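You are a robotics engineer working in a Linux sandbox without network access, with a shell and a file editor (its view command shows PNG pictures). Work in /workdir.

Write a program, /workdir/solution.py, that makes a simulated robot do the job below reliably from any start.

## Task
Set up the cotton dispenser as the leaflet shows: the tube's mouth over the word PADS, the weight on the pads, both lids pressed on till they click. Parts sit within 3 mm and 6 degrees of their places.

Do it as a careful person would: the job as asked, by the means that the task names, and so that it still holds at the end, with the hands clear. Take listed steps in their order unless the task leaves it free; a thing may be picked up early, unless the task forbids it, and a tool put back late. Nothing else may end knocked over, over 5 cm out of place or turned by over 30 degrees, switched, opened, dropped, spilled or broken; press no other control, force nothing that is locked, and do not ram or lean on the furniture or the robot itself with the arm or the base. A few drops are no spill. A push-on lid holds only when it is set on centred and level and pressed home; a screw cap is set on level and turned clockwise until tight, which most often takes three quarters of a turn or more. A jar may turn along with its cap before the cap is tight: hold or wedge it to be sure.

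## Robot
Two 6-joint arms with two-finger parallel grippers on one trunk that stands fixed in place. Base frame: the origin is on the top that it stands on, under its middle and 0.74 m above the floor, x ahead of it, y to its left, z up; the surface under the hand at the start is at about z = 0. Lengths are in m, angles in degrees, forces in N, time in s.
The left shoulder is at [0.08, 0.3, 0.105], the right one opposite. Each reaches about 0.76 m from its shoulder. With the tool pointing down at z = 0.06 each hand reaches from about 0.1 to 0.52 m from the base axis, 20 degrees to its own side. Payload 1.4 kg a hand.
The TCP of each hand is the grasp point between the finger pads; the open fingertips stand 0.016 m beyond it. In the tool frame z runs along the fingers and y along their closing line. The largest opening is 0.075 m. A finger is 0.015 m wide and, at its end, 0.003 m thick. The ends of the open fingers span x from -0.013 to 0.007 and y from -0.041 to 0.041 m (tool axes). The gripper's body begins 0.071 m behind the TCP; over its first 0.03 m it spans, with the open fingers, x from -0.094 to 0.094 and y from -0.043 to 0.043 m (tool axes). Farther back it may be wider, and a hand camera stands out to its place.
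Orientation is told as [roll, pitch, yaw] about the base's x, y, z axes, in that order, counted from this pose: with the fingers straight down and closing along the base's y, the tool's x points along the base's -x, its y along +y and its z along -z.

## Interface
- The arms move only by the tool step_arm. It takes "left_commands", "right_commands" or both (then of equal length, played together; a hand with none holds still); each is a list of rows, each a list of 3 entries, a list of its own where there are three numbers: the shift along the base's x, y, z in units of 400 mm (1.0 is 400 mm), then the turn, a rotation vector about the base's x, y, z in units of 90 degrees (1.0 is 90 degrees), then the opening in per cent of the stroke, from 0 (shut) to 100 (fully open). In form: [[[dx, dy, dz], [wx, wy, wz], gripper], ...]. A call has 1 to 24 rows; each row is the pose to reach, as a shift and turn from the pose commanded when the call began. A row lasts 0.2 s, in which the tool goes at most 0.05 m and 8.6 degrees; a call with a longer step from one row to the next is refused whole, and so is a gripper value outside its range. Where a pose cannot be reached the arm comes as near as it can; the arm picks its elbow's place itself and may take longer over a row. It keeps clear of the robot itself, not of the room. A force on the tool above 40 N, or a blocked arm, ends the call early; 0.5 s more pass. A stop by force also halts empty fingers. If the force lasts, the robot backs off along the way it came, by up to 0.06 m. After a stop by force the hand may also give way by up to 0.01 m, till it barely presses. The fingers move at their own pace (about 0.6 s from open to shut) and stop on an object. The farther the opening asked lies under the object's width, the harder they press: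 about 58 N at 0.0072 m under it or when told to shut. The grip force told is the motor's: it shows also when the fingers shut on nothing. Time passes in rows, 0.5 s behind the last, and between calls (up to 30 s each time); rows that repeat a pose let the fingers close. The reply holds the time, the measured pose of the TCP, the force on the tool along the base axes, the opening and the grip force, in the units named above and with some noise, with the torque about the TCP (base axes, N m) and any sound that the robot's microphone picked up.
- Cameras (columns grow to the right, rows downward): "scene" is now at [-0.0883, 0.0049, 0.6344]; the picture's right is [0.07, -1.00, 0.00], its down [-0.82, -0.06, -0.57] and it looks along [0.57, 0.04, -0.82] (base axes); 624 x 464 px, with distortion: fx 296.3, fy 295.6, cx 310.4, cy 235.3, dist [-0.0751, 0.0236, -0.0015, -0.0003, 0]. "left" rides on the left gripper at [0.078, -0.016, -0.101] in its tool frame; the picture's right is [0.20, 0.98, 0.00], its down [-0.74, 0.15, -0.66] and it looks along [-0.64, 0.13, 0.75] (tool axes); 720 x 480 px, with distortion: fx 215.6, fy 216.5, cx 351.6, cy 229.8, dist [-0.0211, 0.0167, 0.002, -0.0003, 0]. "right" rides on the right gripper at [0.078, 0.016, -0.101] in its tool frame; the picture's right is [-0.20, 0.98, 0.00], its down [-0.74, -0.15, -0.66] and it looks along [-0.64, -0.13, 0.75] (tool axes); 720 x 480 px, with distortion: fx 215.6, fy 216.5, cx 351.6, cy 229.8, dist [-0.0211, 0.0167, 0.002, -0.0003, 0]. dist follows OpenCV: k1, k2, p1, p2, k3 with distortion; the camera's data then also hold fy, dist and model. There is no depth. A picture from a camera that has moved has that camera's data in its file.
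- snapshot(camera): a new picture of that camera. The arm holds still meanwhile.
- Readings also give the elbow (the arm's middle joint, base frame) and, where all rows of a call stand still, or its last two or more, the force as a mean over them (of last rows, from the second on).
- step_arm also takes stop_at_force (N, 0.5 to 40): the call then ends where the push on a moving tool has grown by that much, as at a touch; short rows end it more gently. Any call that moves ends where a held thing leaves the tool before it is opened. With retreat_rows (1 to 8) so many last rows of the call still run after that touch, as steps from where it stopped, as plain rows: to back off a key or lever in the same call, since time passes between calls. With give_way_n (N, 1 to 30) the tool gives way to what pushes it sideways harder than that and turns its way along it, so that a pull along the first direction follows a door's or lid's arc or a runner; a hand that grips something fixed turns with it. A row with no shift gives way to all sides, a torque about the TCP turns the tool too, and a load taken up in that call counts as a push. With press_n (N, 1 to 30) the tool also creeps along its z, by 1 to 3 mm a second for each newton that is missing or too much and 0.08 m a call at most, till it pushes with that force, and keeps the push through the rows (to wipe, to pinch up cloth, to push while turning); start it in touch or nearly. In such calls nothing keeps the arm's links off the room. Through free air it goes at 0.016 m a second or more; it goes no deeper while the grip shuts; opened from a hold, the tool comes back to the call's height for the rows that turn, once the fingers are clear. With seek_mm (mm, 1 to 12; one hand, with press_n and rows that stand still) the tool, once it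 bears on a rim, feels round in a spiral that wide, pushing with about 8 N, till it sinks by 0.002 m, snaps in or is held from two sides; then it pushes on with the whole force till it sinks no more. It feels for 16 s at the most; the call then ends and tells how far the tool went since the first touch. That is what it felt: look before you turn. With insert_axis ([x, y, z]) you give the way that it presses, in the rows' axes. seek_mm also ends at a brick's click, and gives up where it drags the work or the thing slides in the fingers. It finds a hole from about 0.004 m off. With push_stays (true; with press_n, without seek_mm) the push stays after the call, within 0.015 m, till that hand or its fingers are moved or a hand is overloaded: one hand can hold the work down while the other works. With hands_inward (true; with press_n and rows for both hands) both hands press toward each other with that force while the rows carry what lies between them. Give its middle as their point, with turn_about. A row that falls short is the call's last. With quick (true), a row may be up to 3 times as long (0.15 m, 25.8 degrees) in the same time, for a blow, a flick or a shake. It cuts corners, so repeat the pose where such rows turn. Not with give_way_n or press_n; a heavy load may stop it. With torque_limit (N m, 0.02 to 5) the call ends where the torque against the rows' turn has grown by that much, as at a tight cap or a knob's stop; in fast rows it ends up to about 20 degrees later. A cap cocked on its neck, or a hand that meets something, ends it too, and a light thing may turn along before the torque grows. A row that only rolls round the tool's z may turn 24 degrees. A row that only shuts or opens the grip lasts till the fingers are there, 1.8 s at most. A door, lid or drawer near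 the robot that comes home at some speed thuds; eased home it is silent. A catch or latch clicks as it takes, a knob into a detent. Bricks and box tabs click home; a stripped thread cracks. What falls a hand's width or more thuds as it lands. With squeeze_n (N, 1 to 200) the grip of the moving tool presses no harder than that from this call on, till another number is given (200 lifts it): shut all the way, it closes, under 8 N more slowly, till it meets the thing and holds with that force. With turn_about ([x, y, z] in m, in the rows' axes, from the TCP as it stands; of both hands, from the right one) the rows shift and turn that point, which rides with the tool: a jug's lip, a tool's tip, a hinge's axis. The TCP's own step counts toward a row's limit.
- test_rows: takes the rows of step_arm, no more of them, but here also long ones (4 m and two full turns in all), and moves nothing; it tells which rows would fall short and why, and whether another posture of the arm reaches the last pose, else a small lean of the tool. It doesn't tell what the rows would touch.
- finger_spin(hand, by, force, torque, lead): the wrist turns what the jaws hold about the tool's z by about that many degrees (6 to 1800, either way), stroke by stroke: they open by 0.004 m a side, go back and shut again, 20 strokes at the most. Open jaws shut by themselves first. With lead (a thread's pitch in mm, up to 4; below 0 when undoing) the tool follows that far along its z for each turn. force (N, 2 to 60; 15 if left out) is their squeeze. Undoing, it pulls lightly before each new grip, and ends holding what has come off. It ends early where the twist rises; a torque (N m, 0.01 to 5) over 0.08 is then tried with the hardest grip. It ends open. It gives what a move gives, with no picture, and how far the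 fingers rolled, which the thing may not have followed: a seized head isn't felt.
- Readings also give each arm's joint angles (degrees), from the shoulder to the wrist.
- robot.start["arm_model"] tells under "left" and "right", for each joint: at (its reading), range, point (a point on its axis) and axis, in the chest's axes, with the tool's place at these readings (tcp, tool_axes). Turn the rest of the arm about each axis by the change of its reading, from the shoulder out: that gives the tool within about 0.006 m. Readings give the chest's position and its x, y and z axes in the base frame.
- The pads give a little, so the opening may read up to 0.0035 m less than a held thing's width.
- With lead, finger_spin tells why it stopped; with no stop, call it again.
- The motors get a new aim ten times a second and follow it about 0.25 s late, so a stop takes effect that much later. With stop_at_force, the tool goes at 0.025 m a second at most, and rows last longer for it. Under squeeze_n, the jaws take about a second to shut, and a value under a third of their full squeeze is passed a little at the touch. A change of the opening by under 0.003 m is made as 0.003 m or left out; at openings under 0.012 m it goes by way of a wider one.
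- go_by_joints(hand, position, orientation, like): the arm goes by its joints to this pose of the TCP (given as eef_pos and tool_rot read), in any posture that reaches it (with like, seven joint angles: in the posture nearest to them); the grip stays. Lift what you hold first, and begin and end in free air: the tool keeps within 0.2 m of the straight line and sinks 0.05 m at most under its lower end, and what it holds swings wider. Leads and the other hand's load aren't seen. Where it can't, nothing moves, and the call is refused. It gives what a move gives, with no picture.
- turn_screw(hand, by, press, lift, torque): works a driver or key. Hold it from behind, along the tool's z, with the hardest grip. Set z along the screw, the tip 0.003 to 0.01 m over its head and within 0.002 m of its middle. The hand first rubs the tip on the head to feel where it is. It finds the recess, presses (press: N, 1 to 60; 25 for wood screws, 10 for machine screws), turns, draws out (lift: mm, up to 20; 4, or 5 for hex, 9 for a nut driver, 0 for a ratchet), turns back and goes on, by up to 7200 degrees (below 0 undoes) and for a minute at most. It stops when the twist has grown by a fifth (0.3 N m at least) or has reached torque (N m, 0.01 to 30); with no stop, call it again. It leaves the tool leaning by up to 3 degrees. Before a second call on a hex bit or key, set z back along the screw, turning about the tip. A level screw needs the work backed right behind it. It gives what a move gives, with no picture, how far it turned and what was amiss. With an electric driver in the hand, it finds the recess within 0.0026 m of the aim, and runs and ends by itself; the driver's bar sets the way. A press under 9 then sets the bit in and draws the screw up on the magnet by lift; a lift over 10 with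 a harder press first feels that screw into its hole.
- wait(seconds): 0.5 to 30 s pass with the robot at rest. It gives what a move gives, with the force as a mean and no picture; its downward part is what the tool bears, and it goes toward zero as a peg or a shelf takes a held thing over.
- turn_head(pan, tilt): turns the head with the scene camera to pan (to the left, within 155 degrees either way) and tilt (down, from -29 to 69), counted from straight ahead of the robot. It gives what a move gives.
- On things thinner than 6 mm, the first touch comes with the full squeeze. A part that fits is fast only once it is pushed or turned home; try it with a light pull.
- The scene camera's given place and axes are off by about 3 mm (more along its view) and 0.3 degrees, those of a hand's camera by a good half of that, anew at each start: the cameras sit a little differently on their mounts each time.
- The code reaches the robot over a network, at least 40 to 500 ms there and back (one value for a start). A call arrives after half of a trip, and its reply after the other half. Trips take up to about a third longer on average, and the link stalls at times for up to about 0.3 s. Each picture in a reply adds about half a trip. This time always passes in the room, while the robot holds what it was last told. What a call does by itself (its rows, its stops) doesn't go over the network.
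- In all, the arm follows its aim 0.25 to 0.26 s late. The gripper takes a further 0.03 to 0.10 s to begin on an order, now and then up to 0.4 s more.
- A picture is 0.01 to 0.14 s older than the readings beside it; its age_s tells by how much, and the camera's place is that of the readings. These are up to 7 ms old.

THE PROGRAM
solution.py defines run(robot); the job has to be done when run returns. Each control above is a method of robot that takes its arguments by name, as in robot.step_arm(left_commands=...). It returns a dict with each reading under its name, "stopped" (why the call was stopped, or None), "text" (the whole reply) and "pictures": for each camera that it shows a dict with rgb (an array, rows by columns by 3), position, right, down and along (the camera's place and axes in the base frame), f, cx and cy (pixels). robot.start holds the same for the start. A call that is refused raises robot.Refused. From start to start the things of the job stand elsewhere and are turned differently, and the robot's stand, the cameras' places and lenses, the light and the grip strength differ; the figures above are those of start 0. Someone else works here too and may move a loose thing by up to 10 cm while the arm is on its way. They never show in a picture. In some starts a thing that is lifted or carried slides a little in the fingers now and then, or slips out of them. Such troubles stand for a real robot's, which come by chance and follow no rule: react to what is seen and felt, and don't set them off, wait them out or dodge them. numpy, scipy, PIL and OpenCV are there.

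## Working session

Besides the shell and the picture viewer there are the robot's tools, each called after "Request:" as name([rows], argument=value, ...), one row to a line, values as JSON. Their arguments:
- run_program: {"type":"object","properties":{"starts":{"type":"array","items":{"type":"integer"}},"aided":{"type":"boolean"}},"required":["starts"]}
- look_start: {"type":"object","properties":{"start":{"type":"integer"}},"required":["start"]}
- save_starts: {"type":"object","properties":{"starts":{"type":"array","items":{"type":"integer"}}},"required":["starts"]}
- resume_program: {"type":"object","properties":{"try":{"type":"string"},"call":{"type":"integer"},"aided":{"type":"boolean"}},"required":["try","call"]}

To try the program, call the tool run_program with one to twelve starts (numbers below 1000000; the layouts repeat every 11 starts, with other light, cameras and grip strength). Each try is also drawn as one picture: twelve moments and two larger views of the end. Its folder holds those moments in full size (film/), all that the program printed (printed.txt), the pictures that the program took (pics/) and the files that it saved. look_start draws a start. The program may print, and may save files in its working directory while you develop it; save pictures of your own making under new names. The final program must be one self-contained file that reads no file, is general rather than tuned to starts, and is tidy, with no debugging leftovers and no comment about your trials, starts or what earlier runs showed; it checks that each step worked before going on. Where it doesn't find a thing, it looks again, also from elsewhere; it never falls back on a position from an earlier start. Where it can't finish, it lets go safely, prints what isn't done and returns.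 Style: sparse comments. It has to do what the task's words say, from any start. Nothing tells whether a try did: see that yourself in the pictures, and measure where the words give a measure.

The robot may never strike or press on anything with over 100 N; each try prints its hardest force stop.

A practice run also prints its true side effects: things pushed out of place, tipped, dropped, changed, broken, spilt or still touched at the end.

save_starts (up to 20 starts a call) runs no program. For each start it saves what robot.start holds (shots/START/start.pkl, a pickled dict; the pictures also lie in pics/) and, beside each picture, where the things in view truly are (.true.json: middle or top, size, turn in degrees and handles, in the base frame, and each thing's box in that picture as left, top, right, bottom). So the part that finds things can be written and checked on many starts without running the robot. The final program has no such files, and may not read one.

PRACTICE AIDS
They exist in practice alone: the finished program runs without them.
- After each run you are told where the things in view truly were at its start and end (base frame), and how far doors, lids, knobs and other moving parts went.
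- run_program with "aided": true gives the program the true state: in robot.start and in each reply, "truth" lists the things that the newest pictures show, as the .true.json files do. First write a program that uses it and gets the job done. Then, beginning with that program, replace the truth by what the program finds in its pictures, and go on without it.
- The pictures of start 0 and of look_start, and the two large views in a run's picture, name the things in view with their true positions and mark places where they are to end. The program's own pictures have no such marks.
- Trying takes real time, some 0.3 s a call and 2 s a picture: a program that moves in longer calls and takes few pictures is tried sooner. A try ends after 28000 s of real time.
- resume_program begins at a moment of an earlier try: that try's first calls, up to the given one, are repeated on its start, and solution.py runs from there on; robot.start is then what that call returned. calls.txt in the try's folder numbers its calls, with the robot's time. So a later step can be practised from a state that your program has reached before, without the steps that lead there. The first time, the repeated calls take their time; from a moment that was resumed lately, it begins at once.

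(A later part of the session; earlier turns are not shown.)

```bash
cd /workdir && cat src/g_arm.py src/d_view.py
```

```text
# ---------------------------------------------------------------- driving an arm

class Arm:
    """Drives one arm through postures, with each joint's command led ahead by its friction."""

    STIFFNESS = np.array([80.0, 80, 80, 10, 10, 10])

    def __init__(self, robot, hand, world):
        self.robot, self.hand, self.world, self.tool = robot, hand, world, (hand, 'tool')
        self.heading, self.drag, self.bias = np.zeros(6), np.zeros((2, 6)), np.zeros(3)
        self.read(robot.start)
        self.command, self.opening, self.hold, self.clicks = self.pose, self.width, None, 0
        world.add_arm(hand, self.q, inv(self.pose) @ View(hand, robot.start['pictures'][hand]).told)

    def read(self, reply):
        turn = Rotation.from_euler('xyz', reply[self.hand + '_tool_rot'], degrees=True).as_matrix()
        self.pose = frame(reply[self.hand + '_eef_pos'] + self.bias, turn @ DOWN)
        self.q = inverse(self.hand, self.pose)
        self.width, self.force = reply[self.hand + '_width'], np.array(reply[self.hand + '_force'])

    def sync(self, pose):
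        """Takes over the pose that comes with a picture; the plain readings are a little off it."""
        self.bias += 0.7 * (pose - self.pose)[:3, 3]
        self.pose, self.q = pose, inverse(self.hand, pose)
        self.world.move(self.hand, self.q, self.heading)

    def load(self):
        return next((part for part in self.world.parts() if self.world.parent[part] == self.tool), None)

    def grips(self):
        return -4.5 * MM < self.width - self.hold.width < 2.5 * MM

    def rows(self, poses):
        grip = float(np.clip(100 * self.opening / STROKE, 0, 100))
        return {self.hand + '_commands': [
            [((T - self.command)[:3, 3] / 0.4).tolist(),
             (rotvec(T[:3, :3] @ self.command[:3, :3].T) / (90 * DEG)).tolist(), grip] for T in poses]}

    def can_reach(self, postures):
        return 'fall short' not in self.robot.test_rows(**self.rows(forward(self.hand, postures)))['text']

    def play(self, poses, **options):
        try:
            reply = self.robot.step_arm(**self.rows(poses), **options)
        except self.robot.Refused as refusal:
            raise Trouble(f'the {self.hand} arm refused a move ({refusal})') from None
        self.read(reply)
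        self.world.move(self.hand, self.q, self.heading)
        self.clicks += 'snap' in reply['text'] or 'click' in reply['text']
        if reply['stopped']:
            self.command = self.pose
            raise Trouble(f"the {self.hand} arm was stopped ({reply['stopped']})")
        if 'out of reach' in reply['text']:
            self.reset()
            raise Trouble(f'the {self.hand} arm fell short')
        self.command = poses[-1]

    def reset(self):
        """Rows count from the commanded pose, so it is set anew once it is no longer known."""
        for T in (self.pose, self.command):
            with suppress(self.robot.Refused):
                turn = Rotation.from_matrix(T[:3, :3] @ DOWN).as_euler('xyz', degrees=True)
                self.read(self.robot.go_by_joints(hand=self.hand, position=T[:3, 3].tolist(), orientation=turn.tolist()))
                self.command = T
                return self.world.move(self.hand, self.q, self.heading)

    def send(self, postures):
        poses = [self.command]
        for T in forward(self.hand, np.array(postures)):
            last, way = poses[-1], untwist(inv(poses[-1]) @ T)
            n = int(max(np.linalg.norm(way[:3]) / 0.048, np.linalg.norm(way[3:]) / (8.3 * DEG))) + 1
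            poses += [last @ twist(way * (k + 1) / n) for k in range(n)]
        for i in range(1, len(poses), 24):
            self.play(poses[i:i + 24])

    def lead(self, q, way):
        """The command under which joints that come the given way (0: at rest) stop at q."""
        T, joints, _ = skeleton(self.hand, q * [0, 1, 1, 1, 1, 1])
        load = abs(np.dot([2.0, 2.3, 1.1], np.r_[joints[2:4, 0], T[0, 3]] - joints[1, 0]))
        friction = np.array([0.45, 0.15 + load, 1.25, 1.2, 1.05, 0.9]) * DEG
        return q + way * friction + (self.drag[0] * (1 - way) + self.drag[1] * (1 + way)) / 2

    def learn(self, goal, way):
        if np.abs(goal - self.q).max() > 3.5 * DEG:
            raise Trouble(f'something holds the {self.hand} arm back')
        miss = np.clip(goal - self.q, -DEG, DEG)
        self.drag = np.clip(self.drag + 0.45 * miss * [way < 0, way > 0], -1.5 * DEG, 1.5 * DEG)

    def follow(self, path, pace=0.03, free=True):
        """Goes through the postures, easing in and out; pace is the longest row."""
        path = np.vstack([self.q, path])
        shift = np.linalg.norm(np.diff(forward(self.hand, path)[:, :3, 3], axis=0), axis=1)
        gone = np.r_[0, np.cumsum(np.maximum(shift, 0.25 * np.abs(np.diff(path, axis=0)).max(1)) + 1e-9)]
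        n = int(gone[-1] / pace) + 3
        speed = np.minimum(np.minimum(np.arange(n), np.arange(n)[::-1]) + 1, 3)
        at = np.r_[0, np.cumsum(speed)] / speed.sum() * gone[-1]
        path = np.array([np.interp(at, gone, joint) for joint in path.T]).T
        ways = np.sign(np.diff(path, axis=0)) * (np.ptp(path, axis=0) > 0.25 * DEG)
        rows = [self.lead(q, way) for q, way in zip(path[1:], ways)]
        self.heading = np.where(ways[-1], ways[-1], self.heading)
        self.send(rows + rows[-1:] * 2 + [self.lead(path[-1], 0)])
        if free:
            self.learn(path[-1], ways[-1] * (ways[-1] * (path[-1] - path[-6:][0]) > 0.7 * DEG))

    def stroke(self, goal, way):
        """Backs joints off and runs them up to the goal: from rest they would stick, then jump."""
        self.heading = np.where(way, way, self.heading)
        self.send([self.lead(goal - way * 0.8 * DEG, -way)] * 2 + [self.lead(goal, way)] * 3 + [self.lead(goal, 0)])
        self.learn(goal, way)

    def bow(self, angle, push=0.0):
        """Turns the shoulder alone, then bears down with push newtons; the other joints hold."""
        way = np.eye(6)[1] * np.sign(angle)
        brace = -push * jacobian(self.hand, self.q, TIP)[2] / self.STIFFNESS
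        rows = [self.lead(self.q + way * abs(angle) * t, way) + brace * t for t in (0.3, 0.7, 1, 1, 1)]
        self.heading = np.where(way, way, self.heading)
        self.send(rows + [self.lead(self.q + way * abs(angle) / 2, 0)])

    def rest(self):
        self.send([self.lead(self.q, 0)] * 3)

    def grip(self, opening, squeeze=None):
        unchanged, self.opening = opening == self.opening, min(opening, STROKE)
        for _ in range(0 if unchanged else 6):
            before = self.width
            self.play([self.command] * 2, **({'squeeze_n': squeeze} if squeeze else {}))
            if abs(self.width - before) < 0.4 * MM or abs(self.width - self.opening) < MM:
                break


# ---------------------------------------------------------------- fitting models to pictures

Fit = namedtuple('Fit', 'pose info pull count quality strain')


class View:
    """One picture, and the fitting of edge models to it."""

    def __init__(self, name, picture):
        self.name = name
        rgb = np.asarray(picture['rgb'], np.float32)
        self.size = np.array(rgb.shape[1::-1])
        self.focal = np.array([picture['f'], picture.get('fy', picture['f'])])
        self.centre = np.array([picture['cx'], picture['cy']])
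        self.dist = np.array(picture.get('dist', np.zeros(5)), float)
        axes = np.c_[picture['right'], picture['down'], picture['along']]
        self.told = frame(picture['position'], Rotation.from_matrix(axes).as_matrix())
        grey = rgb.mean(2) + 1
        lit = grey > np.percentile(grey, 35)
        self.level = float(np.median(grey[lit]))
        self.rgb = cv2.GaussianBlur(rgb / np.median(rgb[lit] / grey[lit, None], 0), (0, 0), 0.6)
        grey = self.rgb.mean(2)
        self.noise = max(0.5, 1.48 * float(np.median(np.abs(grey[:, 2:] - grey[:, :-2])[lit[:, 2:]])))
        self.covered, self.stale = np.zeros((2, *grey.shape), np.uint8)

    def compare(self, earlier):
        """Marks as stale where no edge has come or gone since an earlier picture from the same place."""
        if np.allclose(self.told, earlier.told, atol=1e-3):
            change = self.rgb - earlier.rgb * np.median((self.rgb + 1) / (earlier.rgb + 1))
            change = np.abs(cv2.GaussianBlur(change, (0, 0), 1.5) - cv2.GaussianBlur(change, (0, 0), 5)).max(2)
            self.stale |= cv2.erode(np.uint8(change < 5 * np.median(change)), np.ones((11, 11)))

    def project(self, P):
        z = np.maximum(P[..., 2], 1e-3)
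        x, y = np.clip(P[..., 0] / z, -4, 4), np.clip(P[..., 1] / z, -4, 4)
        k1, k2, p1, p2, k3 = self.dist
        r2 = x * x + y * y
        k = 1 + r2 * (k1 + r2 * (k2 + r2 * k3))
        u = x * k + 2 * p1 * x * y + p2 * (r2 + 2 * x * x)
        v = y * k + 2 * p2 * x * y + p1 * (r2 + 2 * y * y)
        return np.stack([u, v], -1) * self.focal + self.centre

    def sample(self, uv, image=None):
        image = self.rgb if image is None else image
        flat = uv.reshape(-1, 2).astype(np.float32)
        n = len(flat)
        grid = np.pad(flat, ((0, -n % 1024), (0, 0))).reshape(-1, 1024, 2)
        out = cv2.remap(image, grid, None, cv2.INTER_LINEAR, borderMode=cv2.BORDER_REPLICATE)
        return out.reshape((-1,) + image.shape[2:])[:n].reshape(uv.shape[:-1] + image.shape[2:])

    def shows(self, P, uv, masked=True):
        seen = (P[..., 2] > 0.015) & (uv > 4).all(-1) & (uv < self.size - 5).all(-1)
        return seen & (self.sample(uv, self.covered) == 0) if masked else seen

    def cover(self, P, margin=2):
        """Marks the hull of the points P (camera frame) as hidden."""
        if len(P) and P[:, 2].min() > 0.005:
            hull = cv2.convexHull(np.clip(self.project(P), -4000, 4000).round().astype(np.int32))
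            cv2.fillConvexPoly(self.covered, hull, 255)
            cv2.polylines(self.covered, [hull], True, 255, 2 * margin)

    def outline(self, shape, M, screens=(), masked=True, framed=True):
        """The edge samples of a shape at pose M (camera frame) that this picture can show."""
        eye = inv(M)[:3, 3]
        E = shape.edges(eye)
        P = apply(M, E[:, :3])
        seen = ~shape.hides(eye, E[:, :3], 0.1 * MM) & (self.shows(P, self.project(P), masked) | (not framed))
        for other, pose in screens:
            back = inv(pose)
            seen &= ~other.hides(back[:3, 3], apply(back, P), -0.7 * MM, 0.98)
        ray = unit(E[:, :3] - eye)
        across = np.cross(ray, unit(E[:, 3:6]))
        seen &= (np.linalg.norm(across, axis=1) > 0.2) & ((E[:, 9] != RIM) | (ray[:, 2] < -0.17))
        seen &= (E[:, 9] != FOOT) | ((ray * E[:, 6:9]).sum(1) < 0)
        seen &= (E[:, 9] != TEAL) | (np.abs((unit(across) * E[:, 6:9]).sum(1)) > 0.25)
        pixel = unit(across) * (P[:, 2] ** 2 / np.linalg.norm(P, axis=1) / self.focal[0])[:, None]
        inner, crowded = np.ones(len(E), bool), np.zeros(len(E), bool)
        for s in (-1, 1):  # an inner edge right beside the outline can't be told from it
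            near, far = (shape.hides(eye, E[:, :3] + s * k * pixel, reach=9) for k in (0.5, 3.0))
            crowded |= near & ~far
            inner &= near
        E[~inner & (E[:, 9] >= STEP), 9] = shape.skin
        E[E[:, 9] == TOP, 9] = BRIGHT
        return E[seen & ~(inner & crowded)]

    def trace(self, E, M):
        """Pixels, tangents, outward normals, line widths, and pixel motion per twist of the part."""
        R = M[:3, :3]
        P = apply(M, E[:, :3])
        uv = self.project(P)
        D = np.stack([self.project(P + 1e-5 * R[:, i]) - uv for i in range(3)], 2) / 1e-5
        along = np.einsum('nij,nj->ni', D, E[:, 3:6])
        normal = unit(along[:, ::-1] * [1, -1])
        out = np.einsum('ni,nij,nj->n', normal, D, E[:, 6:9])
        normal *= np.where(out < 0, -1, 1)[:, None]
        gain = np.linalg.norm(np.einsum('ni,nij->nj', normal, D), axis=1)
        width = E[:, 10] * np.where(E[:, 9] == RIM, np.abs(out), gain)
        return uv, along, normal, width, np.concatenate([D, np.cross(E[:, None, :3], D)], 2)

    def contrast(self, kind, at, normal, width, along=None, image=None, reach=1.0):
        """Edge strength, in units of noise, at pixels at[sample, trial]."""
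        out = np.zeros(at.shape[:2], np.float32)
        for k in np.unique(kind).astype(int):
            i = kind == k
            n = normal[i] if normal.ndim == 3 else normal[i, None]
            taps = [0] if along is None else [t * along[i, None] for t in (-0.4, -0.2, 0, 0.2, 0.4)]

            def colour(offset):
                return sum(self.sample(at[i] + offset * n + t, image) for t in taps) / len(taps)

            if k == STEP:
                d = colour(-reach) - colour(reach)
                grey = d @ MIXES[BRIGHT]
                out[i] = np.sqrt(np.maximum(2 * (d * d) @ MIXES[BRIGHT] - grey ** 2, 0))
            elif k < RIM:
                out[i] = (colour(-reach) - colour(reach)) @ MIXES[k]
            else:
                mix = MIXES[k]
                w = width[i].reshape(i.sum(), -1, 1)
                middle = (colour(w / 4) + colour(-w / 4)) @ mix / 2
                a, b = (middle - colour(s * (w / 2 + 1.3 * reach)) @ mix for s in (-1, 1))
                out[i] = (a * b > 0) * ((a + b) / 2 - 0.25 * np.sign(a) * np.abs(a - b))
        return out / self.noise

    def match(self, E, M, reach):
        """For each sample: offset to the likeliest edge along its normal, trust in it, Jacobian."""
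        uv, along, normal, width, J = self.trace(E, M)
        d = np.arange(-reach - 0.5, reach + 0.6, 0.5)
        c = self.contrast(E[:, 9], uv[:, None] + d[:, None] * normal[:, None], normal, width, along).clip(0)
        mid = c[:, 1:-1]
        peak = (mid >= c[:, :-2]) & (mid > c[:, 2:])
        merit = peak * mid / (mid + 8) * np.exp(-0.5 * (d[1:-1] / (0.7 * reach)) ** 2)
        i, k = np.arange(len(E)), merit.argmax(1) + 1
        a, b, e = c[i, k - 1], c[i, k], c[i, k + 1]
        offset = d[k] + 0.25 * np.clip((a - e) / np.minimum(a - 2 * b + e, -1e-6), -1, 1)
        trust = (merit.max(1) > 0) * b ** 3 / (b ** 3 + 2.2 ** 3)
        return offset, trust, np.einsum('ni,nij->nj', normal, J)

    def refine(self, shape, M0, prior, start, screens=(), masked=True, reaches=(4, 3, 2, 2)):
        """Pulls the pose onto the nearest edges. Gives a Fit, or None where too little shows."""
        stiff, M = np.linalg.inv(prior), start
        for reach in reaches:
            E = self.outline(shape, M, screens, masked)
            if len(E) < 12:
                return None
            offset, trust, J = self.match(E, M, reach)
            away, step = untwist(inv(M0) @ M), np.zeros(6)
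            for scale in np.geomspace(reach * 0.7, max(0.45, reach * 0.2), 5):
                agree = trust / (1 + ((offset - J @ step) / scale / 1.5) ** 2) ** 2
                w = agree * E[:, 11] / 0.6 ** 2
                step = np.linalg.solve(J.T * w @ J + stiff, J.T @ (w * offset) - stiff @ away)
            M = M @ twist(step)
        w *= min(1.0, 250 / max(w.sum(), 1e-6))
        away, info = untwist(inv(M0) @ M), J.T * w @ J
        return Fit(M, info, info @ away + J.T @ (w * (offset - J @ step)), len(E),
                   float(agree @ E[:, 11] / E[:, 11].sum()), float(away @ stiff @ away))

    def fit(self, shape, M, prior, screens=(), masked=True):
        """Best pose near M, where prior is the covariance of M's error as a twist of the part."""
        E = self.outline(shape, M, screens, masked)
        if len(E) < 12:
            return None
        E = E[::len(E) // 130 + 1]
        uv, _, normal, width, J = self.trace(E, M)
        shift = J.mean(0)
        spread = shift @ prior @ shift.T
        span = np.minimum(3.2 * np.sqrt(np.diag(spread)), 60)
        starts = [M]
        if span.max() > 3:
            pitch = max(1.0, span.max() / 25)
            grid = np.stack(np.meshgrid(*(np.arange(-s, s + pitch, pitch) for s in span)), -1).reshape(-1, 2)
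            pull = grid @ np.linalg.inv(spread)
            cost = (pull * grid).sum(1)
            grid, steps, cost = grid[cost < 12], pull[cost < 12] @ shift @ prior, cost[cost < 12]
            at = uv[:, None] + np.einsum('nij,kj->nki', J, steps)
            c = self.contrast(E[:, 9], at, normal, width, image=cv2.GaussianBlur(self.rgb, (0, 0), 1.1), reach=1.6)
            score = E[:, 11] @ (c / (np.abs(c) + 3)) / E[:, 11].sum() - 0.003 * cost
            for _ in range(3):
                if len(score) and score.max() > 0:
                    k = score.argmax()
                    starts.append(M @ twist(steps[k]))
                    score[np.linalg.norm(grid - grid[k], axis=1) < 4] = 0
        fits = [self.refine(shape, M, prior, s, screens, masked, (5, 4, 3) if span.max() > 12 else (3,)) for s in starts]
        fits = [self.refine(shape, M, prior, f.pose, screens, masked, (2,)) for f in fits if f]
        best = max(filter(None, fits), key=lambda f: f.quality - 0.003 * f.strain, default=None)
        return best and self.refine(shape, M, prior, best.pose, screens, masked, (3, 2, 2))

    def support(self, shape, M, par=0.0):
        """Summed edge strength along the outline; each sample scores from -1 to 1, less par."""
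        E = self.outline(shape, M)
        if not len(E):
            return 0.0
        uv, along, normal, width, _ = self.trace(E, M)
        c = self.contrast(E[:, 9], uv[:, None], normal, width, along)[:, 0]
        return E[:, 11] @ (c / (np.abs(c) + 2) - par)

    def scan(self, part, camera, stances, area):
        """Poses of a part that rests, in one of the stances, within a table area; the likeliest first."""
        back, tile, found = inv(camera), 0.16 * camera[2, 3], []
        extent = np.ptp(part.shape.rows[:, :3], axis=0).max()
        blurred = {}
        for x in np.arange(area[0][0] + tile / 2, area[1][0] + tile / 2, tile):
            for y in np.arange(area[0][1] + tile / 2, area[1][1] + tile / 2, tile):
                middle = apply(back, np.array([x, y, 0.03]))
                if middle[2] < 0.06 or (np.abs(self.project(middle) - self.centre) > 0.55 * self.size).any():
                    continue
                pixel = middle[2] / self.focal[0]
                blur = int(np.clip(extent / pixel / 45 + 0.5, 1, 3))
                if blur not in blurred:
                    blurred[blur] = cv2.GaussianBlur(self.rgb, (0, 0), 0.7 * blur)
                n = int(tile / (1.4 * blur * pixel)) + 1
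                shifts = np.array([(i, j, 0) for i in range(n) for j in range(n)]) / n * tile - [tile / 2, tile / 2, 0]
                shifts = shifts[(shifts[:, :2] + [x, y] < area[1] + MM).all(1)]
                for stance in stances:
                    T = frame((x, y, 0)) @ stance
                    E = self.outline(part.shape_at(T, True), back @ T, framed=False)
                    if len(E) < 12:
                        continue
                    E = E[::len(E) // 60 + 1]
                    _, _, normal, width, _ = self.trace(E, back @ T)
                    P = apply(back, apply(T, E[:, :3])[:, None] + shifts).astype(np.float32)
                    at = self.project(P)
                    c = self.contrast(E[:, 9], at, normal, width, image=blurred[blur], reach=blur)
                    w = E[:, 11:] * self.shows(P, at)
                    score = (w * c / (np.abs(c) + 2)).sum(0) / np.maximum(w.sum(0), 0.7 * E[:, 11].sum())
                    found.append((score.max(), frame(shifts[score.argmax()]) @ T))
        return [T for _, T in sorted(found, key=lambda f: -f[0])]
```

```bash
cd /workdir && cat src/c_parts.py src/e_kin.py; cat dev/build.sh; cat dev/rb.py; cat dev/ed.py
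```

```text
class Grip:
    """A way to hold a part, given in millimetres and degrees.

    tip: height of the fingertips. width: between the jaws. lean: of the part when it is put down.
    slant, spread: the best angle between the fingers and the part's axis, and its latitude.
    grasps: tool poses in the part's frame, by slant and yaw, with the finger pads on that axis.
    """

    def __init__(self, tip, width, lean=0, slant=15, spread=20):
        self.tip, self.width, self.lean = tip * MM, width * MM, lean * DEG
        slants = np.r_[-180:-40:10, 50:180:10] * DEG if lean else TILTS
        self.costs = (((np.abs(slants) if lean else slants)[:, None] / DEG - slant) / spread) ** 2
        height = (tip + 6 * np.cos(slants) + 5.5 * np.abs(np.sin(slants))) * MM
        axes = pointing(YAWS, slants[:, None])
        self.grasps = frame(UP * height[:, None, None] - axes[..., 2] * 10 * MM, axes)


class Part:
    """What is known of a part beforehand, given in millimetres, degrees and newtons.

    body: solids for collision checks. period: the turn after which it looks the same, 0 if round.
    home, seat: the part that takes it, and its place there. entry: height of that part's opening.
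    play: room to each side there. grips: the usual one, and one to shift it when that won't do.
    shape, aloft, fallen: how it looks on the table, off it, and fallen over by one of the leans.
    """

    def __init__(self, name, shape, body, period, home=None, seat=(0, 0, 0), entry=0,
                 play=0, squeeze=0, grips=(None,), aloft=None, fallen=None, leans=(90,)):
        self.name, self.shape, self.body, self.period = name, shape, np.array(body) * MM, period * DEG
        self.home, self.seat, self.entry, self.play = home, frame(np.array(seat) * MM), entry * MM, play * MM
        self.squeeze, self.grips, self.grip = squeeze, grips, grips[0]
        self.aloft, self.fallen, self.leans = aloft or shape, fallen or shape, np.array(leans) * DEG
        self.height, self.radius = self.body[:, 3].max(), np.hypot(*self.body[:, :2].T).max()
        self.screen = shape if shape.solids else fallen or Shape().solid(*body[0])
        a = np.arange(8) * np.pi / 4
        around = np.c_[np.cos(a), np.sin(a)]
        self.hull = np.array([(*p, z) for hx, hy, z0, z1 in self.body for z in np.linspace(z0, z1, 3)
                              for p in (around.round() * [hx, hy] if hy else around * hx)])

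    def shape_at(self, T, on_table=False):
        if lean_of(T) > 45 * DEG:
            return self.fallen
        return self.shape.on_table() if on_table else self.aloft if T[2, 3] > 8 * MM else self.shape

    def grips_at(self, T):
        return self.grips[1:] if lean_of(T) > 120 * DEG else self.grips if lean_of(T) > 45 * DEG else self.grips[:1]

    def leaning(self, lean):
        """Its pose on the table at that lean, with its middle over the origin."""
        T = frame(R=spin(0, lean)) @ frame(-UP * self.height / 2)
        return raised(T, -apply(T, self.hull)[:, 2].min())


def block_shape():
    shape = Shape(6).rect(102, 46, 28, TOP, cut=6).rect(102, 46, 0.4, cut=6, weight=0.3).solid(102, 46, 0, 28)
    shape.ring(27.8, 28, BRIGHT, at=(-61.5, -0.4), sign=-1).ring(19.8, 28, BRIGHT, at=(66.25, -0.4), sign=-1)
    shape.rect(24.9, 24.9, 28, BRIGHT, at=(6.4, -0.4), sign=-1)
    for z, out in ((6.1, -1), (22.3, 1)):
        shape.line((-92, -46.2, z), (92, -46.2, z), (0, 0, out), BRIGHT, weight=0.5)
    return shape


def bottle():
    return Shape().ring(18.6, 2.3, TEAL).barrel(18.6, 3, 74, TEAL).solid(18.6, 0, 2.3, 76).cylinder(11.85, 86.8, 106)


def knob():
    return Shape(3, BAMBOO).cylinder(8.7, 15, 27.7, 0.4, 0.5)


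def band():
    shape = Shape(3).ring(17, 22.5, PINK, rise=-1).ring(17, 51.7, PINK, rise=1)
    return shape.barrel(17, 22.5, 51.7, PINK).solid(17, 0, 3, 70)


def disc(top):
    shape = Shape(3).ring(22.45, top).solid(22.45, 0, top - 0.25, top).solid(5.5, 0, top, 22)
    return shape.ring(6.6, 23, TOP, weight=0.4).solid(6.6, 0, 22, 23)


def beaker(walls):
    shape = Shape(5, BRIGHT, 0.27).rect(22.55, 22.55, 88, RIM, 1.8).rect(20.55, 20.55, 6.5, weight=0.5)
    return shape.barrel(4, 5, 84, weight=walls, core=20)


LEAFLETS = [Part('leaflet', Shape(10).rect(210, 148.5, 0, BRIGHT), [(212, 150, -40, 0)], 360) for _ in range(2)]
LEAFLET_STANCE = frame((0, 0, 0.138), spin(0, 58.7 * DEG))
BLOCK = Part('block', block_shape(), [(102, 46, 0, 28)], 360)
TUBE = Part(
    'tube', Shape(proof=0.27).ring(25.4, 118.2, RIM, 2.4).barrel(26.95, 6, 112, BRIGHT, 0.4)
    .ring(24.35, 18.1, BRIGHT, weight=0.4).window(26.95, 43.3, 18.7, 44.6, TRIM, 1.6, 1.3),
    [(27, 0, 0, 118)], 360, BLOCK, (-61.5, -0.4, 14), entry=28, play=0.8, squeeze=30,
    grips=[Grip(94, 54), Grip(18, 54, 90, 120, 40)], fallen=Shape(5, proof=0.42).drum(27, 0, 118), leans=(90, 180))
PADS = Part(
    'pad stack', Shape().cylinder(22.4, 2.3, 65.3, foot=0.7),
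    [(22.5, 0, 0, 66)], 0, TUBE, (0, 0, 18), entry=118, play=1.6, squeeze=20,
    grips=[Grip(50, 45), Grip(27, 45, 90, 90)], fallen=Shape(4, BRIGHT).drum(22.4, 0.5, 65.3))
WEIGHT = Part(
    'weight', disc(7.3),
    [(23, 0, 0, 8), (7, 0, 8, 23)], 0, TUBE, (0, 0, 84), entry=118, play=1.3, squeeze=40,
    grips=[Grip(11, 13, spread=12), Grip(0, 45, 45, 90)], aloft=disc(6.6).ring(22.45, 1, FOOT),
    fallen=Shape(3).ring(22.45, 0).solid(22.45, 0, 0, 0.3), leans=(135,))
ROUND_LID = Part(
    'round lid', knob().cylinder(26.8, 7.9, 15.2).cylinder(23.4, 3, 7.9, 0.4),
    [(27, 0, 0, 15), (8, 0, 15, 28)], 0, TUBE, (0, 0, 110.7), entry=118, play=1.2, squeeze=40,
    grips=[Grip(16.5, 16), Grip(5, 54, 45, 90)], leans=(145,))
JAR = Part(
    'jar', beaker(0.5),
    [(24, 24, 0, 88)], 90, BLOCK, (6.4, -0.4, 14), entry=28, play=0.9, squeeze=30,
    grips=[Grip(64, 48), Grip(16, 48, 90, 120, 40)],
    aloft=beaker(0.3).barrel(1.5, 8, 84, weight=0.3, core=19.8).rect(23.4, 23.4, 1.2, FOOT, cut=4),
    fallen=Shape(5, proof=0.42).box(24, 0, 88), leans=(90, 180))
BUDS = Part(
    'bud sheaf', band(),
    [(18, 0, 0, 73)], 0, JAR, (0, 0, 6), entry=88, play=2.5, squeeze=20,
    grips=[Grip(52, 35), Grip(30, 35, 90, 90)], fallen=band().barrel(17, 3, 13, BRIGHT).barrel(17, 61, 71, BRIGHT))
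SQUARE_LID = Part(
    'square lid', knob().rect(23.9, 23.9, 14.9, TOP).rect(23.9, 23.9, 8.2).solid(23.9, 23.9, 8.2, 14.9)
    .rect(20.8, 20.8, 3, weight=0.4).solid(20.8, 20.8, 3, 8.2),
    [(24, 24, 0, 15), (8, 0, 15, 28)], 90, JAR, (0, 0, 80.5), entry=88, play=1.2, squeeze=40,
    grips=[Grip(16.5, 16), Grip(5, 48, 45, 90)], leans=(90, 142))
TONER = Part(
    'toner', bottle().window(18.7, 68.6, 28, 62.5, TEAL),
    [(19, 0, 0, 84), (12, 0, 84, 106)], 360, BLOCK, (66.25, -0.4, 14), entry=28, play=0.8, squeeze=40,
    grips=[Grip(88, 24), Grip(40, 37, 90, 90)], fallen=bottle())
STEPS = (TUBE, PADS, WEIGHT, ROUND_LID, JAR, BUDS, SQUARE_LID, TONER)
LIDS = (ROUND_LID, SQUARE_LID)
TWO_ENDED = (TUBE, PADS, JAR, BUDS)


# ---------------------------------------------------------------- kinematics

# Joints: swing, shoulder, elbow, wrist pitch, wrist tilt, roll. With all at zero the upper arm
# stands upright, the forearm points ahead and the tool down.
LIMITS = np.array([[-148, -88, -70, -178, -88, -118], [148, 118, 85, -2, 88, 118]]) * DEG
AXES = (2, 1, 1, 1, 0, 2)
LINKS = np.array([[20, 0, 0], [0, 0, 264], [245, 0, 60], [0, 0, -73.9], [0, 0, 0], [-44, 0, -166.3]]) * MM
ROOTS = {hand: np.array([0.06, 0.3 * side, 0.105]) for hand, side in SIDES.items()}


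def skeleton(hand, q):
    """Tool pose, joint positions and joint axes; q may be a stack of postures."""
    R, p = np.eye(3), ROOTS[hand] + 0 * q[..., :3]
    points, axes = [], []
    for i, axis in enumerate(AXES):
        R = R @ spin(axis, q[..., i])
        points.append(p)
        axes.append(R[..., axis])
        p = p + R @ LINKS[i]
    return frame(p, R @ DOWN), np.stack(points, -2), np.stack(axes, -2)


def forward(hand, q):
    return skeleton(hand, q)[0]


def inverse(hand, T):
    """Posture for a tool pose, or a stack of them; the elbow is past its limit where it is too far."""
    R = T[..., :3, :3] @ DOWN
    wrist = T[..., :3, 3] - R @ LINKS[5] - ROOTS[hand]
    swing = np.arctan2(wrist[..., 1], wrist[..., 0])
    R = spin(2, -swing) @ R
    pitch = np.arctan2(R[..., 0, 2], R[..., 2, 2])
    x = np.hypot(wrist[..., 0], wrist[..., 1]) - LINKS[0, 0] - LINKS[3, 2] * np.sin(pitch)
    z = wrist[..., 2] - LINKS[3, 2] * np.cos(pitch)
    upper, fore, span = LINKS[1, 2], np.linalg.norm(LINKS[2]), np.hypot(x, z)
    bend = np.arccos(np.clip((span ** 2 - upper ** 2 - fore ** 2) / (2 * upper * fore), -1, 1))
    shoulder = np.arctan2(x, z) - np.arctan2(fore * np.sin(bend), upper + fore * np.cos(bend))
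    elbow = bend - np.arctan2(*LINKS[2, ::2])
    return np.stack([swing, shoulder, elbow, pitch - shoulder - elbow,
                     -np.arcsin(np.clip(R[..., 1, 2], -1, 1)), np.arctan2(R[..., 1, 0], R[..., 1, 1])], -1)


def jacobian(hand, q, point):
    """Motion of a point of the tool, and the tool's turn, per turn of each joint."""
    T, points, axes = skeleton(hand, q)
    return np.c_[np.cross(axes, apply(T, point) - points), axes].T


def leeway(q):
    """Angle left to the nearest joint limit."""
    return np.minimum(q - LIMITS[0], LIMITS[1] - q).min(-1)


# ---------------------------------------------------------------- the robot's own shape

STROKE = 75 * MM
TIP = np.array([0, 0, 16 * MM])
FINGER_OUTLINE = np.array([[5.4, 24.4, -50.5], [5.4, 8, -11.3], [5, 3.5, 16], [5, 0.7, 16], [-5.5, 0.7, 16.3],
                           [-18.5, 0.7, 2.5], [-51, 2.8, -33.7]])
FINGER_ROOT = np.array([[6, 25, -70], [6, 0, -70], [-75, 0, -60], [-75, 25, -60]])
BRACKET = np.array(list(product((-32, 32), (-38, 38), (-24, 60)))) * MM  # of the upper arm, round the shoulder
UPPER_ARM = slice(-5, None)  # among the balls


def fingers(points, width):
    """A finger's points (mm, y from its inner face) on both jaws."""
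    return [(points + [0, width / MM / 2, 0]) * [1, side, 1] for side in (-1, 1)]


def finger_shape(width):
    shape = Shape(3)
    for side, P in zip((-1, 1), fingers(FINGER_OUTLINE, width)):
        for k in range(len(P) - 1):
            shape.line(P[k], P[k + 1], (0, side * np.sign(k - 2), -(k == 2)), BRIGHT)
    return shape


def gripper_hulls(width):
    """Convex pieces of the gripper as its own camera sees it."""
    pieces = fingers(FINGER_OUTLINE[1:6], width) + fingers(np.r_[FINGER_OUTLINE[[0, 1, 5]], FINGER_ROOT], width)
    return [P * MM for P in pieces + [np.array(list(product((6, -94), (-45, 45), (-60, -130))))]]


def balls(hand, q, width):
    """Centres (for a stack of postures) and radii of balls that fill the arm and the gripper."""
    finger = np.array([[3, 2, 14], [-3, 2, 14], [3, 4, 2], [-15, 3, 2], [3, 6, -11], [-27, 5, -11], [3, 12, -25],
                       [-18, 12, -25], [-40, 10, -25], [3, 20, -42], [-26, 20, -42], [-55, 18, -42]])
    groups = [(np.vstack(fingers(finger, width)), 2),
              (np.vstack(fingers(np.array([[x, 14, -58] for x in (-6, -31, -56, -81)]), width)), 13),
              ([(x, y, -75) for x in (-9, -44, -79) for y in (-29, 0, 29)], 17),
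              ([(-44, 0, z) for z in (-110, -145, -180)], 36),
              ([(84, -17 * SIDES[hand], -109), (30, -8 * SIDES[hand], -120)], 29)]
    T, joints, axes = skeleton(hand, q)
    _, shoulder, elbow, wrist, hinge, _ = joints.swapaxes(0, 1)
    knuckle = elbow + spin(2, q[:, 0]) @ spin(1, q[:, 1] + q[:, 2]) @ (UP * LINKS[2])
    links = [hinge + 0.065 * axes[:, 4], *np.linspace(wrist, knuckle, 6), *np.linspace(elbow, shoulder, 5, False)]
    centres = np.concatenate([apply(T, np.vstack([P for P, _ in groups]) * MM), np.stack(links, 1)], 1)
    return centres, np.array([r for P, r in groups for _ in P] + [45] * len(links)) * MM


def elbow_room(hand, q, width):
    """Distance left, for a stack of postures, till the robot holds the hand off its own body."""
    y, side = width / MM / 2, SIDES[hand]
    spots = np.array([(x, s * (y + out), z, r) for s in (-1, 1)
                      for x, out, z, r in ((-7, 10, -66, 13), (-60, 10, -66, 13), (0, 2, 14, 2))]
                     + [(86, -21 * side, -127, 9), (61, -11 * side, -130, 6)]) * MM
    T, joints, _ = skeleton(hand, q)
    P = apply(T, spots[:, :3])
    foot, out, upper = P - ROOTS[hand] * [1, 1, 0], P - joints[:, [1]], unit(joints[:, [2]] - joints[:, [1]])
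    offsets = [np.maximum(np.abs(foot) - [0, 0, 0.12], 0), np.maximum(np.abs(foot) - [0.007, 0.085, 0.043], 0),
               out - upper * (out * upper).sum(-1, keepdims=True).clip(0), P * [1, 1, 0]]
    gaps = np.linalg.norm(offsets, axis=-1) - np.reshape([0.065, 0.042, 0.053, 0.06], (4, 1, 1))
    return (gaps - spots[:, 3]).min((0, 2))


#!/bin/bash
# usage: build.sh [until] [resume checkpoint] [extra file]
cd /workdir
{ cat src/*.py; echo; echo "UNTIL, RESUME = ${1:-9}, '${2:+/workdir/$2}'"; cat dev/layer.py; [ -n "$3" ] && cat $3; } > solution.py
python -c "import solution"
exec(open('/workdir/dev/base.py').read())
UNTIL,RESUME=9,''
exec(open('/workdir/dev/layer.py').read())
def recs(run): return pickle.load(open(glob.glob(f'/workdir/runs/{run}*/log.pkl')[0],'rb'))
def view_of(r):
    p=dict(r['pic']);p['rgb']=cv2.imdecode(p['rgb'],1);return View(r['cam'],p)
def job_at(r):
    j=restore(r['state'],None)
    for a in j.arms.values(): a.can_reach=lambda q:True
    return j
def sub(name,*pairs):
    import glob
    p=glob.glob(f'/workdir/src/{name}*.py')[0] if '/' not in name else '/workdir/'+name
    s=open(p).read()
    for a,b in zip(pairs[::2],pairs[1::2]):
        assert s.count(a)==1,(p,s.count(a),a)
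        s=s.replace(a,b)
    open(p,'w').write(s)
```

```bash
cd /workdir && cp -r src dev/src_034 && cat dev/layer.py && cat dev/f7.py && cat dev/x2.py && cat dev/ov.sh dev/l.sh
```

```text
# ================================================================ dev layer
import pickle, time, io, traceback
np.set_printoptions(precision=2, suppress=True, linewidth=190)
ALLP = LEAFLETS + [BLOCK] + list(STEPS)
TN = {'dispenser block': BLOCK, 'pad tube': TUBE, 'cotton pad stack': PADS, 'steel weight': WEIGHT, 'round bamboo lid': ROUND_LID, 'square bud jar': JAR, 'cotton bud sheaf': BUDS, 'square bamboo lid': SQUARE_LID, 'toner bottle': TONER}
GRIPS = [g for p in STEPS for g in p.grips]
class D: bad = 0; out = None; n = 0; t = 0; truth = {}; t0 = time.time(); recs = []; job = None; last = None; pic = None
def L(*a):
    if D.out: print(f'[{D.n} {D.t:.0f}]', *a, file=D.out, flush=True)
class Pk(pickle.Pickler):
    def persistent_id(s, o):
        if isinstance(o, Part): return ALLP.index(o)
        if isinstance(o, Grip): return 100 + GRIPS.index(o)
        if isinstance(o, Spy): return -1
class Up(pickle.Unpickler):
    robot = None
    def persistent_load(s, i): return s.robot if i < 0 else GRIPS[i - 100] if i >= 100 else ALLP[i] if i < len(ALLP) else "stub%d" % i
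def dumps(o):
    f = io.BytesIO(); Pk(f).dump(o); return f.getvalue()
def loads(b, robot=None):
    u = Up(io.BytesIO(b)); u.robot = robot; return u.load()
def plain(o): return {k: v for k, v in vars(o).items() if k not in ('robot', 'world', 'arms', 'sight', 'planner', 'view', 'hands', 'scout', 'backdrops')}
def pieces(job): return dict(job=job, world=job.world, planner=job.planner, sight=job.sight, scout=job.scout, **job.arms)
def state(job): return dumps({k: plain(o) for k, o in pieces(job).items()})
def restore(b, robot):
    job = Job.__new__(Job); job.robot = robot; job.world = World(); job.arms = {}
    for h in SIDES:
        a = job.arms[h] = Arm.__new__(Arm); a.robot, a.world, a.clicks = robot, job.world, 0
    job.sight = Sight(robot, job.world, job.arms); job.planner = Planner(job.world, job.arms)
    job.hands = Hands(job.world, job.arms, job.planner); job.scout = Scout(robot, job.world, job.sight, job.planner, job.hands); job.heard = {}
    S = loads(b, robot)
    for k, o in pieces(job).items(): vars(o).update(S.get(k, {}))
    return job
class Spy:
    def __init__(s, r): s.r = r; s.start = r.start; s.Refused = r.Refused; s.note(r.start)
    def note(s, rep):
        D.t = rep.get('time_s', D.t)
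        tr = rep.get('truth') or []
        for t in (tr['things'] if isinstance(tr, dict) and 'things' in tr else tr):
            if isinstance(t, dict) and t.get('name') in TN:
                p = TN[t['name']]; o = D.truth.get(p); D.truth[p] = dict(t, n=D.n)
                if o and D.job and not isinstance(D.job.world.parent.get(p), (tuple, Part)) and np.linalg.norm(np.subtract(o['centre'], t['centre'])) > .006:
                    L('!! moved', p.name, o['centre'], t['centre'], 'tilt', t.get('tilt'), 'yaw', o['yaw'], t['yaw'])
    def __getattr__(s, name):
        def call(**kw):
            D.n += 1
            if time.time() - D.t0 > getattr(D, 'cap', 2300): L('CAP'); raise KeyboardInterrupt
            rep = getattr(s.r, name)(**kw); s.note(rep)
            if name == 'snapshot':
                D.pic = D.n
                p = dict(rep['pictures'][kw['camera']]); p['rgb'] = cv2.imencode('.png', np.asarray(p['rgb'], np.uint8))[1]
                D.recs.append(dict(n=D.n, kind='pic', cam=kw['camera'], pic=p, state=state(D.job), truth=dumps(D.truth)))
            elif name != 'test_rows':
                D.last = rep
                D.recs.append(dict(n=D.n, kind=name, kw=kw, rep={k: v for k, v in rep.items() if k not in ('pictures', 'truth')}))
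                odd = [l for l in rep['text'].split('\n') if not l.startswith(('time_s', 'left_', 'right_', 'chest', 'head', 'left joints', 'right joints', 'stops so far')) and l.strip()]
                if rep['stopped'] or odd: L('!!', name, odd)
                for h, a in D.job.arms.items() if D.job else ():
                    if a.load() and abs(rep[h + '_width'] - a.width) > .25 * MM and a.opening == 0: L('!! width', a.width, rep[h + '_width'], rep[h + '_grip_force'])
            elif 'fall short' in rep['text']: L('  short:', rep['text'][:170].replace('\n', ' '))
            return rep
        return call
def hook(cls, name):
    def deco(f):
        if hasattr(cls, name):
            orig = getattr(cls, name)
            setattr(cls, name, lambda s, *a, **k: f(lambda: orig(s, *a, **k), s, *a, **k))
    return deco
def mmdeg(v): return np.r_[v[:3] / MM, v[3:] / DEG]
def vs_truth(w, part):
    t = D.truth.get(part)
    if not t or part not in w.value: return ''
    T = w.pose(part); c = apply(T, UP * part.height / 2)
    return 'err%s %s %.1f' % ('' if t['n'] == D.pic else '(old)', ((c - t['centre']) / MM).round(1), wrap(yaw_of(T) - t.get('yaw', 0) * DEG, part.period or 1e-6) / DEG)
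FITS = []
@hook(View, 'fit')
def _(go, s, *a, **k):
    f = go(); FITS.append(f); return f
@hook(Sight, 'observe')
def _(go, s, view, part, *a, **k):
    FITS.clear(); M = s.world.relative(view.name, part)[0]; R = s.world.pose(part)[:3, :3]
    r = go(); d = untwist(inv(M) @ s.world.relative(view.name, part)[0])
    L('    obs', view.name, part.name, r, ' '.join('q%.2f s%.0f n%d' % (f.quality, f.strain, f.count) if f else '-' for f in FITS), 'd', mmdeg(np.r_[R @ d[:3], R @ d[3:]]).round(1), vs_truth(s.world, part))
    D.recs.append(dict(n=D.pic, kind='obs', part=ALLP.index(part), res=r, before=M, after=s.world.relative(view.name, part)[0], fits=[f and tuple(f) for f in FITS]))
    return r
@hook(Sight, 'search')
def _(go, s, view, part, *a, **k):
    t = time.time(); r = go(); L('  search', view.name, part.name, r, '%.1fs' % (time.time() - t), vs_truth(s.world, part)); return r
@hook(Sight, 'candidates')
def _(go, s, *a, **k):
    r = go(); L('    cands', [(round(float(c[0]), 2), *(c[1][:2, 3] * 1000).round().astype(int).tolist()) for c in r[:4]]); return r
@hook(Sight, 'find_fingers')
def _(go, s, view):
    FITS.clear(); go(); L('fingers', view.name, [f and round(f.quality, 2) for f in FITS], mmdeg(untwist(s.world.value[view.name])))
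@hook(Arm, 'follow')
def _(go, s, path, *a, **k):
    go(); L('   follow', s.hand, 'to', (s.q / DEG).round(), 'miss', (s.q - path[-1]) / DEG, 'mm', ((s.pose - forward(s.hand, np.array(path[-1])))[:3, 3] / MM).round(1), 'F', s.force)
@hook(Arm, 'stroke')
def _(go, s, goal, way):
    q = s.q; go(); L('   stroke', way.astype(int), 'by', (goal - q) / DEG, 'miss', (s.q - goal) / DEG)
@hook(Arm, 'bow')
def _(go, s, angle, push=0):
    q = s.q; go(); L('   bow %.2f push %.0f' % (angle / DEG, push), 'moved', (s.q - q) / DEG, 'F', s.force)
@hook(Arm, 'grip')
def _(go, s, *a, **k):
    go(); L('   grip', a, 'width %.1f' % (s.width / MM), D.last and D.last[s.hand + '_grip_force'])
@hook(Hands, 'trim')
def _(go, s, arm, key, goal, *a, **k):
    def e():
        e, J = s.miss(arm, key, goal); r = e - J[:, 1] * e[2] / J[2, 1]; r[2] = e[2]; return mmdeg(r)
    e0 = e(); r = go(); L('  trim', e0, '->', e()); return r
@hook(Hands, 'lower')
def _(go, s, arm, key, goal, *a, **k):
    r = go(); L('  lower rest', mmdeg(-s.miss(arm, key, goal)[0])); return r
for nm in ('pick', 'insert', 'press', 'step', 'recover', 'set_down'):
    @hook(Job, nm)
    def _(go, s, *a, nm=nm, **k):
        part = next((x for x in a if isinstance(x, Part)), None)
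        if nm == 'recover':
            D.bad += 1; open(f'ck_{D.n}.pkl', 'wb').write(state(s))
            if D.bad > getattr(D, "most", 7): raise KeyboardInterrupt
        L('==', nm, part and part.name, 'real %.0fs' % (time.time() - D.t0))
        if nm == 'step':
            open(f'ck_{D.n}.pkl', 'wb').write(state(s))
            if STEPS.index(part) >= UNTIL: raise KeyboardInterrupt
        try: r = go()
        except Trouble as t: L('TROUBLE', nm, t); raise
        if nm in ('insert', 'press') and part in D.truth and BLOCK in D.truth:
            b = D.truth[BLOCK]; t = D.truth[part]
            L('== true in block', (spin(2, -b['yaw'] * DEG) @ (np.array(t['centre']) - b['centre']) / MM).round(1), 'yaw', round(wrap((t.get('yaw', 0) - b['yaw']) * DEG, part.period or 1e-6) / DEG, 1), 'est in home', mmdeg(untwist(s.world.value[part])) if part in s.world.value else None)
        return r
_run, _init = run, Job.__init__
def run(robot):
    D.out = open('out.txt', 'w'); spy = Spy(robot)
    def init(s, r):
        if RESUME:
            vars(s).update(vars(restore(open(RESUME, 'rb').read(), spy))); Job.begin = lambda s: s.recover() if any(a.load() for a in s.arms.values()) else None; D.n = int(RESUME.split('_')[-1][:-4])
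        else: _init(s, r)
        D.job = s
    Job.__init__ = init
    try: _run(spy)
    except KeyboardInterrupt: pass
    except Exception: L(traceback.format_exc()); print(traceback.format_exc()[-90:])
    finally:
        L('END real %.0fs' % (time.time() - D.t0)); pickle.dump(D.recs, open('log.pkl', 'wb'))
exec(open('/workdir/dev/fd.py').read())
tiles=[]
D.out=sys.stdout if len(sys.argv)>5 else None
for c in cases():
    part=c['part']
    if part.name.startswith(tuple(sys.argv[1].split(','))) and (c['t']['tilt']>10 or c['t']['foot_top_z'][0]>.01):
        j=job_at(c['pics'][0]);j.world.forget(part);out=[]
        for k in list(j.world.value):
            if isinstance(k,str) and k.startswith('stub'): j.world.value.pop(k)
        for i,r in enumerate(c['pics']):
            o=job_at(r);D.truth=loads(r['truth']);D.pic=D.n=r['n'];cen=D.truth[part]['centre']
            for h,a in j.arms.items():
                a.q,a.width,a.heading,a.pose=o.arms[h].q,o.arms[h].width,o.arms[h].heading,o.arms[h].pose;j.world.move(h,a.q,a.heading)
            v=j.sight.prepare(view_of(r));t0=time.time();FITS.clear()
            if i==0: v.compare(view_of(c['before']))
            if part not in j.world.value:
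                ok=j.sight.search(v,part,stances(part)+fallen_stances(part,c['t']['tilt']<80),np.array(cen[:2])+[[-.15],[.15]]);f='S'
            else:
                ok=j.scout.sees(v,part);f='F' if ok and j.sight.face(v,part) else ''
            im,A=crop(v,j,cen,int(sys.argv[2]),float(sys.argv[3]))
            if part in j.world.value:
                M=j.world.relative(v.name,part)[0];T=j.world.pose(part)
                for u in v.project(apply(M,v.outline(part.shape_at(T),M)[:,:3])): cv2.circle(im,tuple((A@np.r_[u,1]*8).astype(int)),6,(0,255,255),-1,cv2.LINE_AA,3)
                cv2.circle(im,tuple((A@np.r_[v.project(apply(M,UP*part.height)),1]).astype(int)),3,(0,0,255),-1)
                out.append('%s%s q%.2f %s l%.0f %.0fs'%(f,ok,max([x.quality for x in FITS[-2:] if x],default=0),((j.world.middle(part)-cen)/MM).round().astype(int),lean_of(T)/DEG,time.time()-t0))
            else: out.append('-')
            cv2.putText(im,'%s:%d'%(c['run'],r['n']),(3,14),0,.5,(0,255,0));tiles.append(im)
        print(c['run'],part.name,c['t']['tilt'],' | '.join(out),flush=True)
sheet(tiles,int(sys.argv[4]),os.environ.get('O','a'))

# ---- practice drops (dev only)
class X: rng = None; todo = None; armed = None; collect = False; share = 1.0; only = None
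def x_init(job):
    if X.rng is None:
        X.rng = np.random.default_rng(int(np.asarray(job.robot.start['pictures']['scene']['rgb']).sum()) % 100003 if 'scene' in job.robot.start.get('pictures', {}) else 1)
        X.todo = [p for p in STEPS if X.rng.random() < (0.5 if p in (TUBE, JAR) and X.collect else X.share) and (not X.only or p in X.only)]
        L('drops planned', [p.name for p in X.todo])
@hook(Hands, 'travel')
def _(go, s, arm, T):
    x_init(D.job); part = arm.load()
    if part not in X.todo: return go()
    X.todo.remove(part); s.park(but=arm)
    path = s.planner.route(arm, s.world.aim(arm.hand, T))
    k = max(1, int(len(path) * X.rng.uniform(0.3, 0.97)))
    orig = arm.rows
    def rows(poses):
        r = orig(poses)
        for row in r[arm.hand + '_commands'][-7:]: row[2] = min(100., 100 * (arm.hold.width + 0.008) / STROKE)
        return r
    if k > 12: arm.follow(path[:k - 12], 0.025)
    arm.rows = rows
    try: arm.follow(path[max(k - 12, 0):k], 0.025)
    except Trouble as t: L('drop trouble', t)
    del arm.rows
    L('!! DROPPED', part.name, 'from', (s.world.pose(part)[:3, 3] / MM).round())
    for _ in range(2): arm.play([arm.command] * 2)
    raise Trouble('practice drop')
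#!/bin/bash
# overview of a batch
cd /workdir
for d in runs/$1_*; do echo "-- $d $(tail -1 $d/out.txt)"; grep "TROUBLE step\|!! moved\|!! DROP\|Traceback\|CAP\|!! step_arm\|!! go" $d/out.txt | grep -v "heard: snap'\]" | cut -c1-${2:-150}; done
#!/bin/bash
# l.sh run from to [exclude regex] [width]
awk -v a=$2 -v b=$3 '{n=substr($1,2)+0} n>=a && n<=b' /workdir/runs/$1/out.txt | grep -v "stroke\|obs scene\|cands${4:+\\|$4}" | sed 's/  */ /g; s/\[ /[/g; s/ \]/]/g; s/^\[\([0-9]*\) [0-9]*\]/\1/; s/-0\. /0 /g; s/ 0\. / 0 /g' | cut -c1-${5:-125}
```

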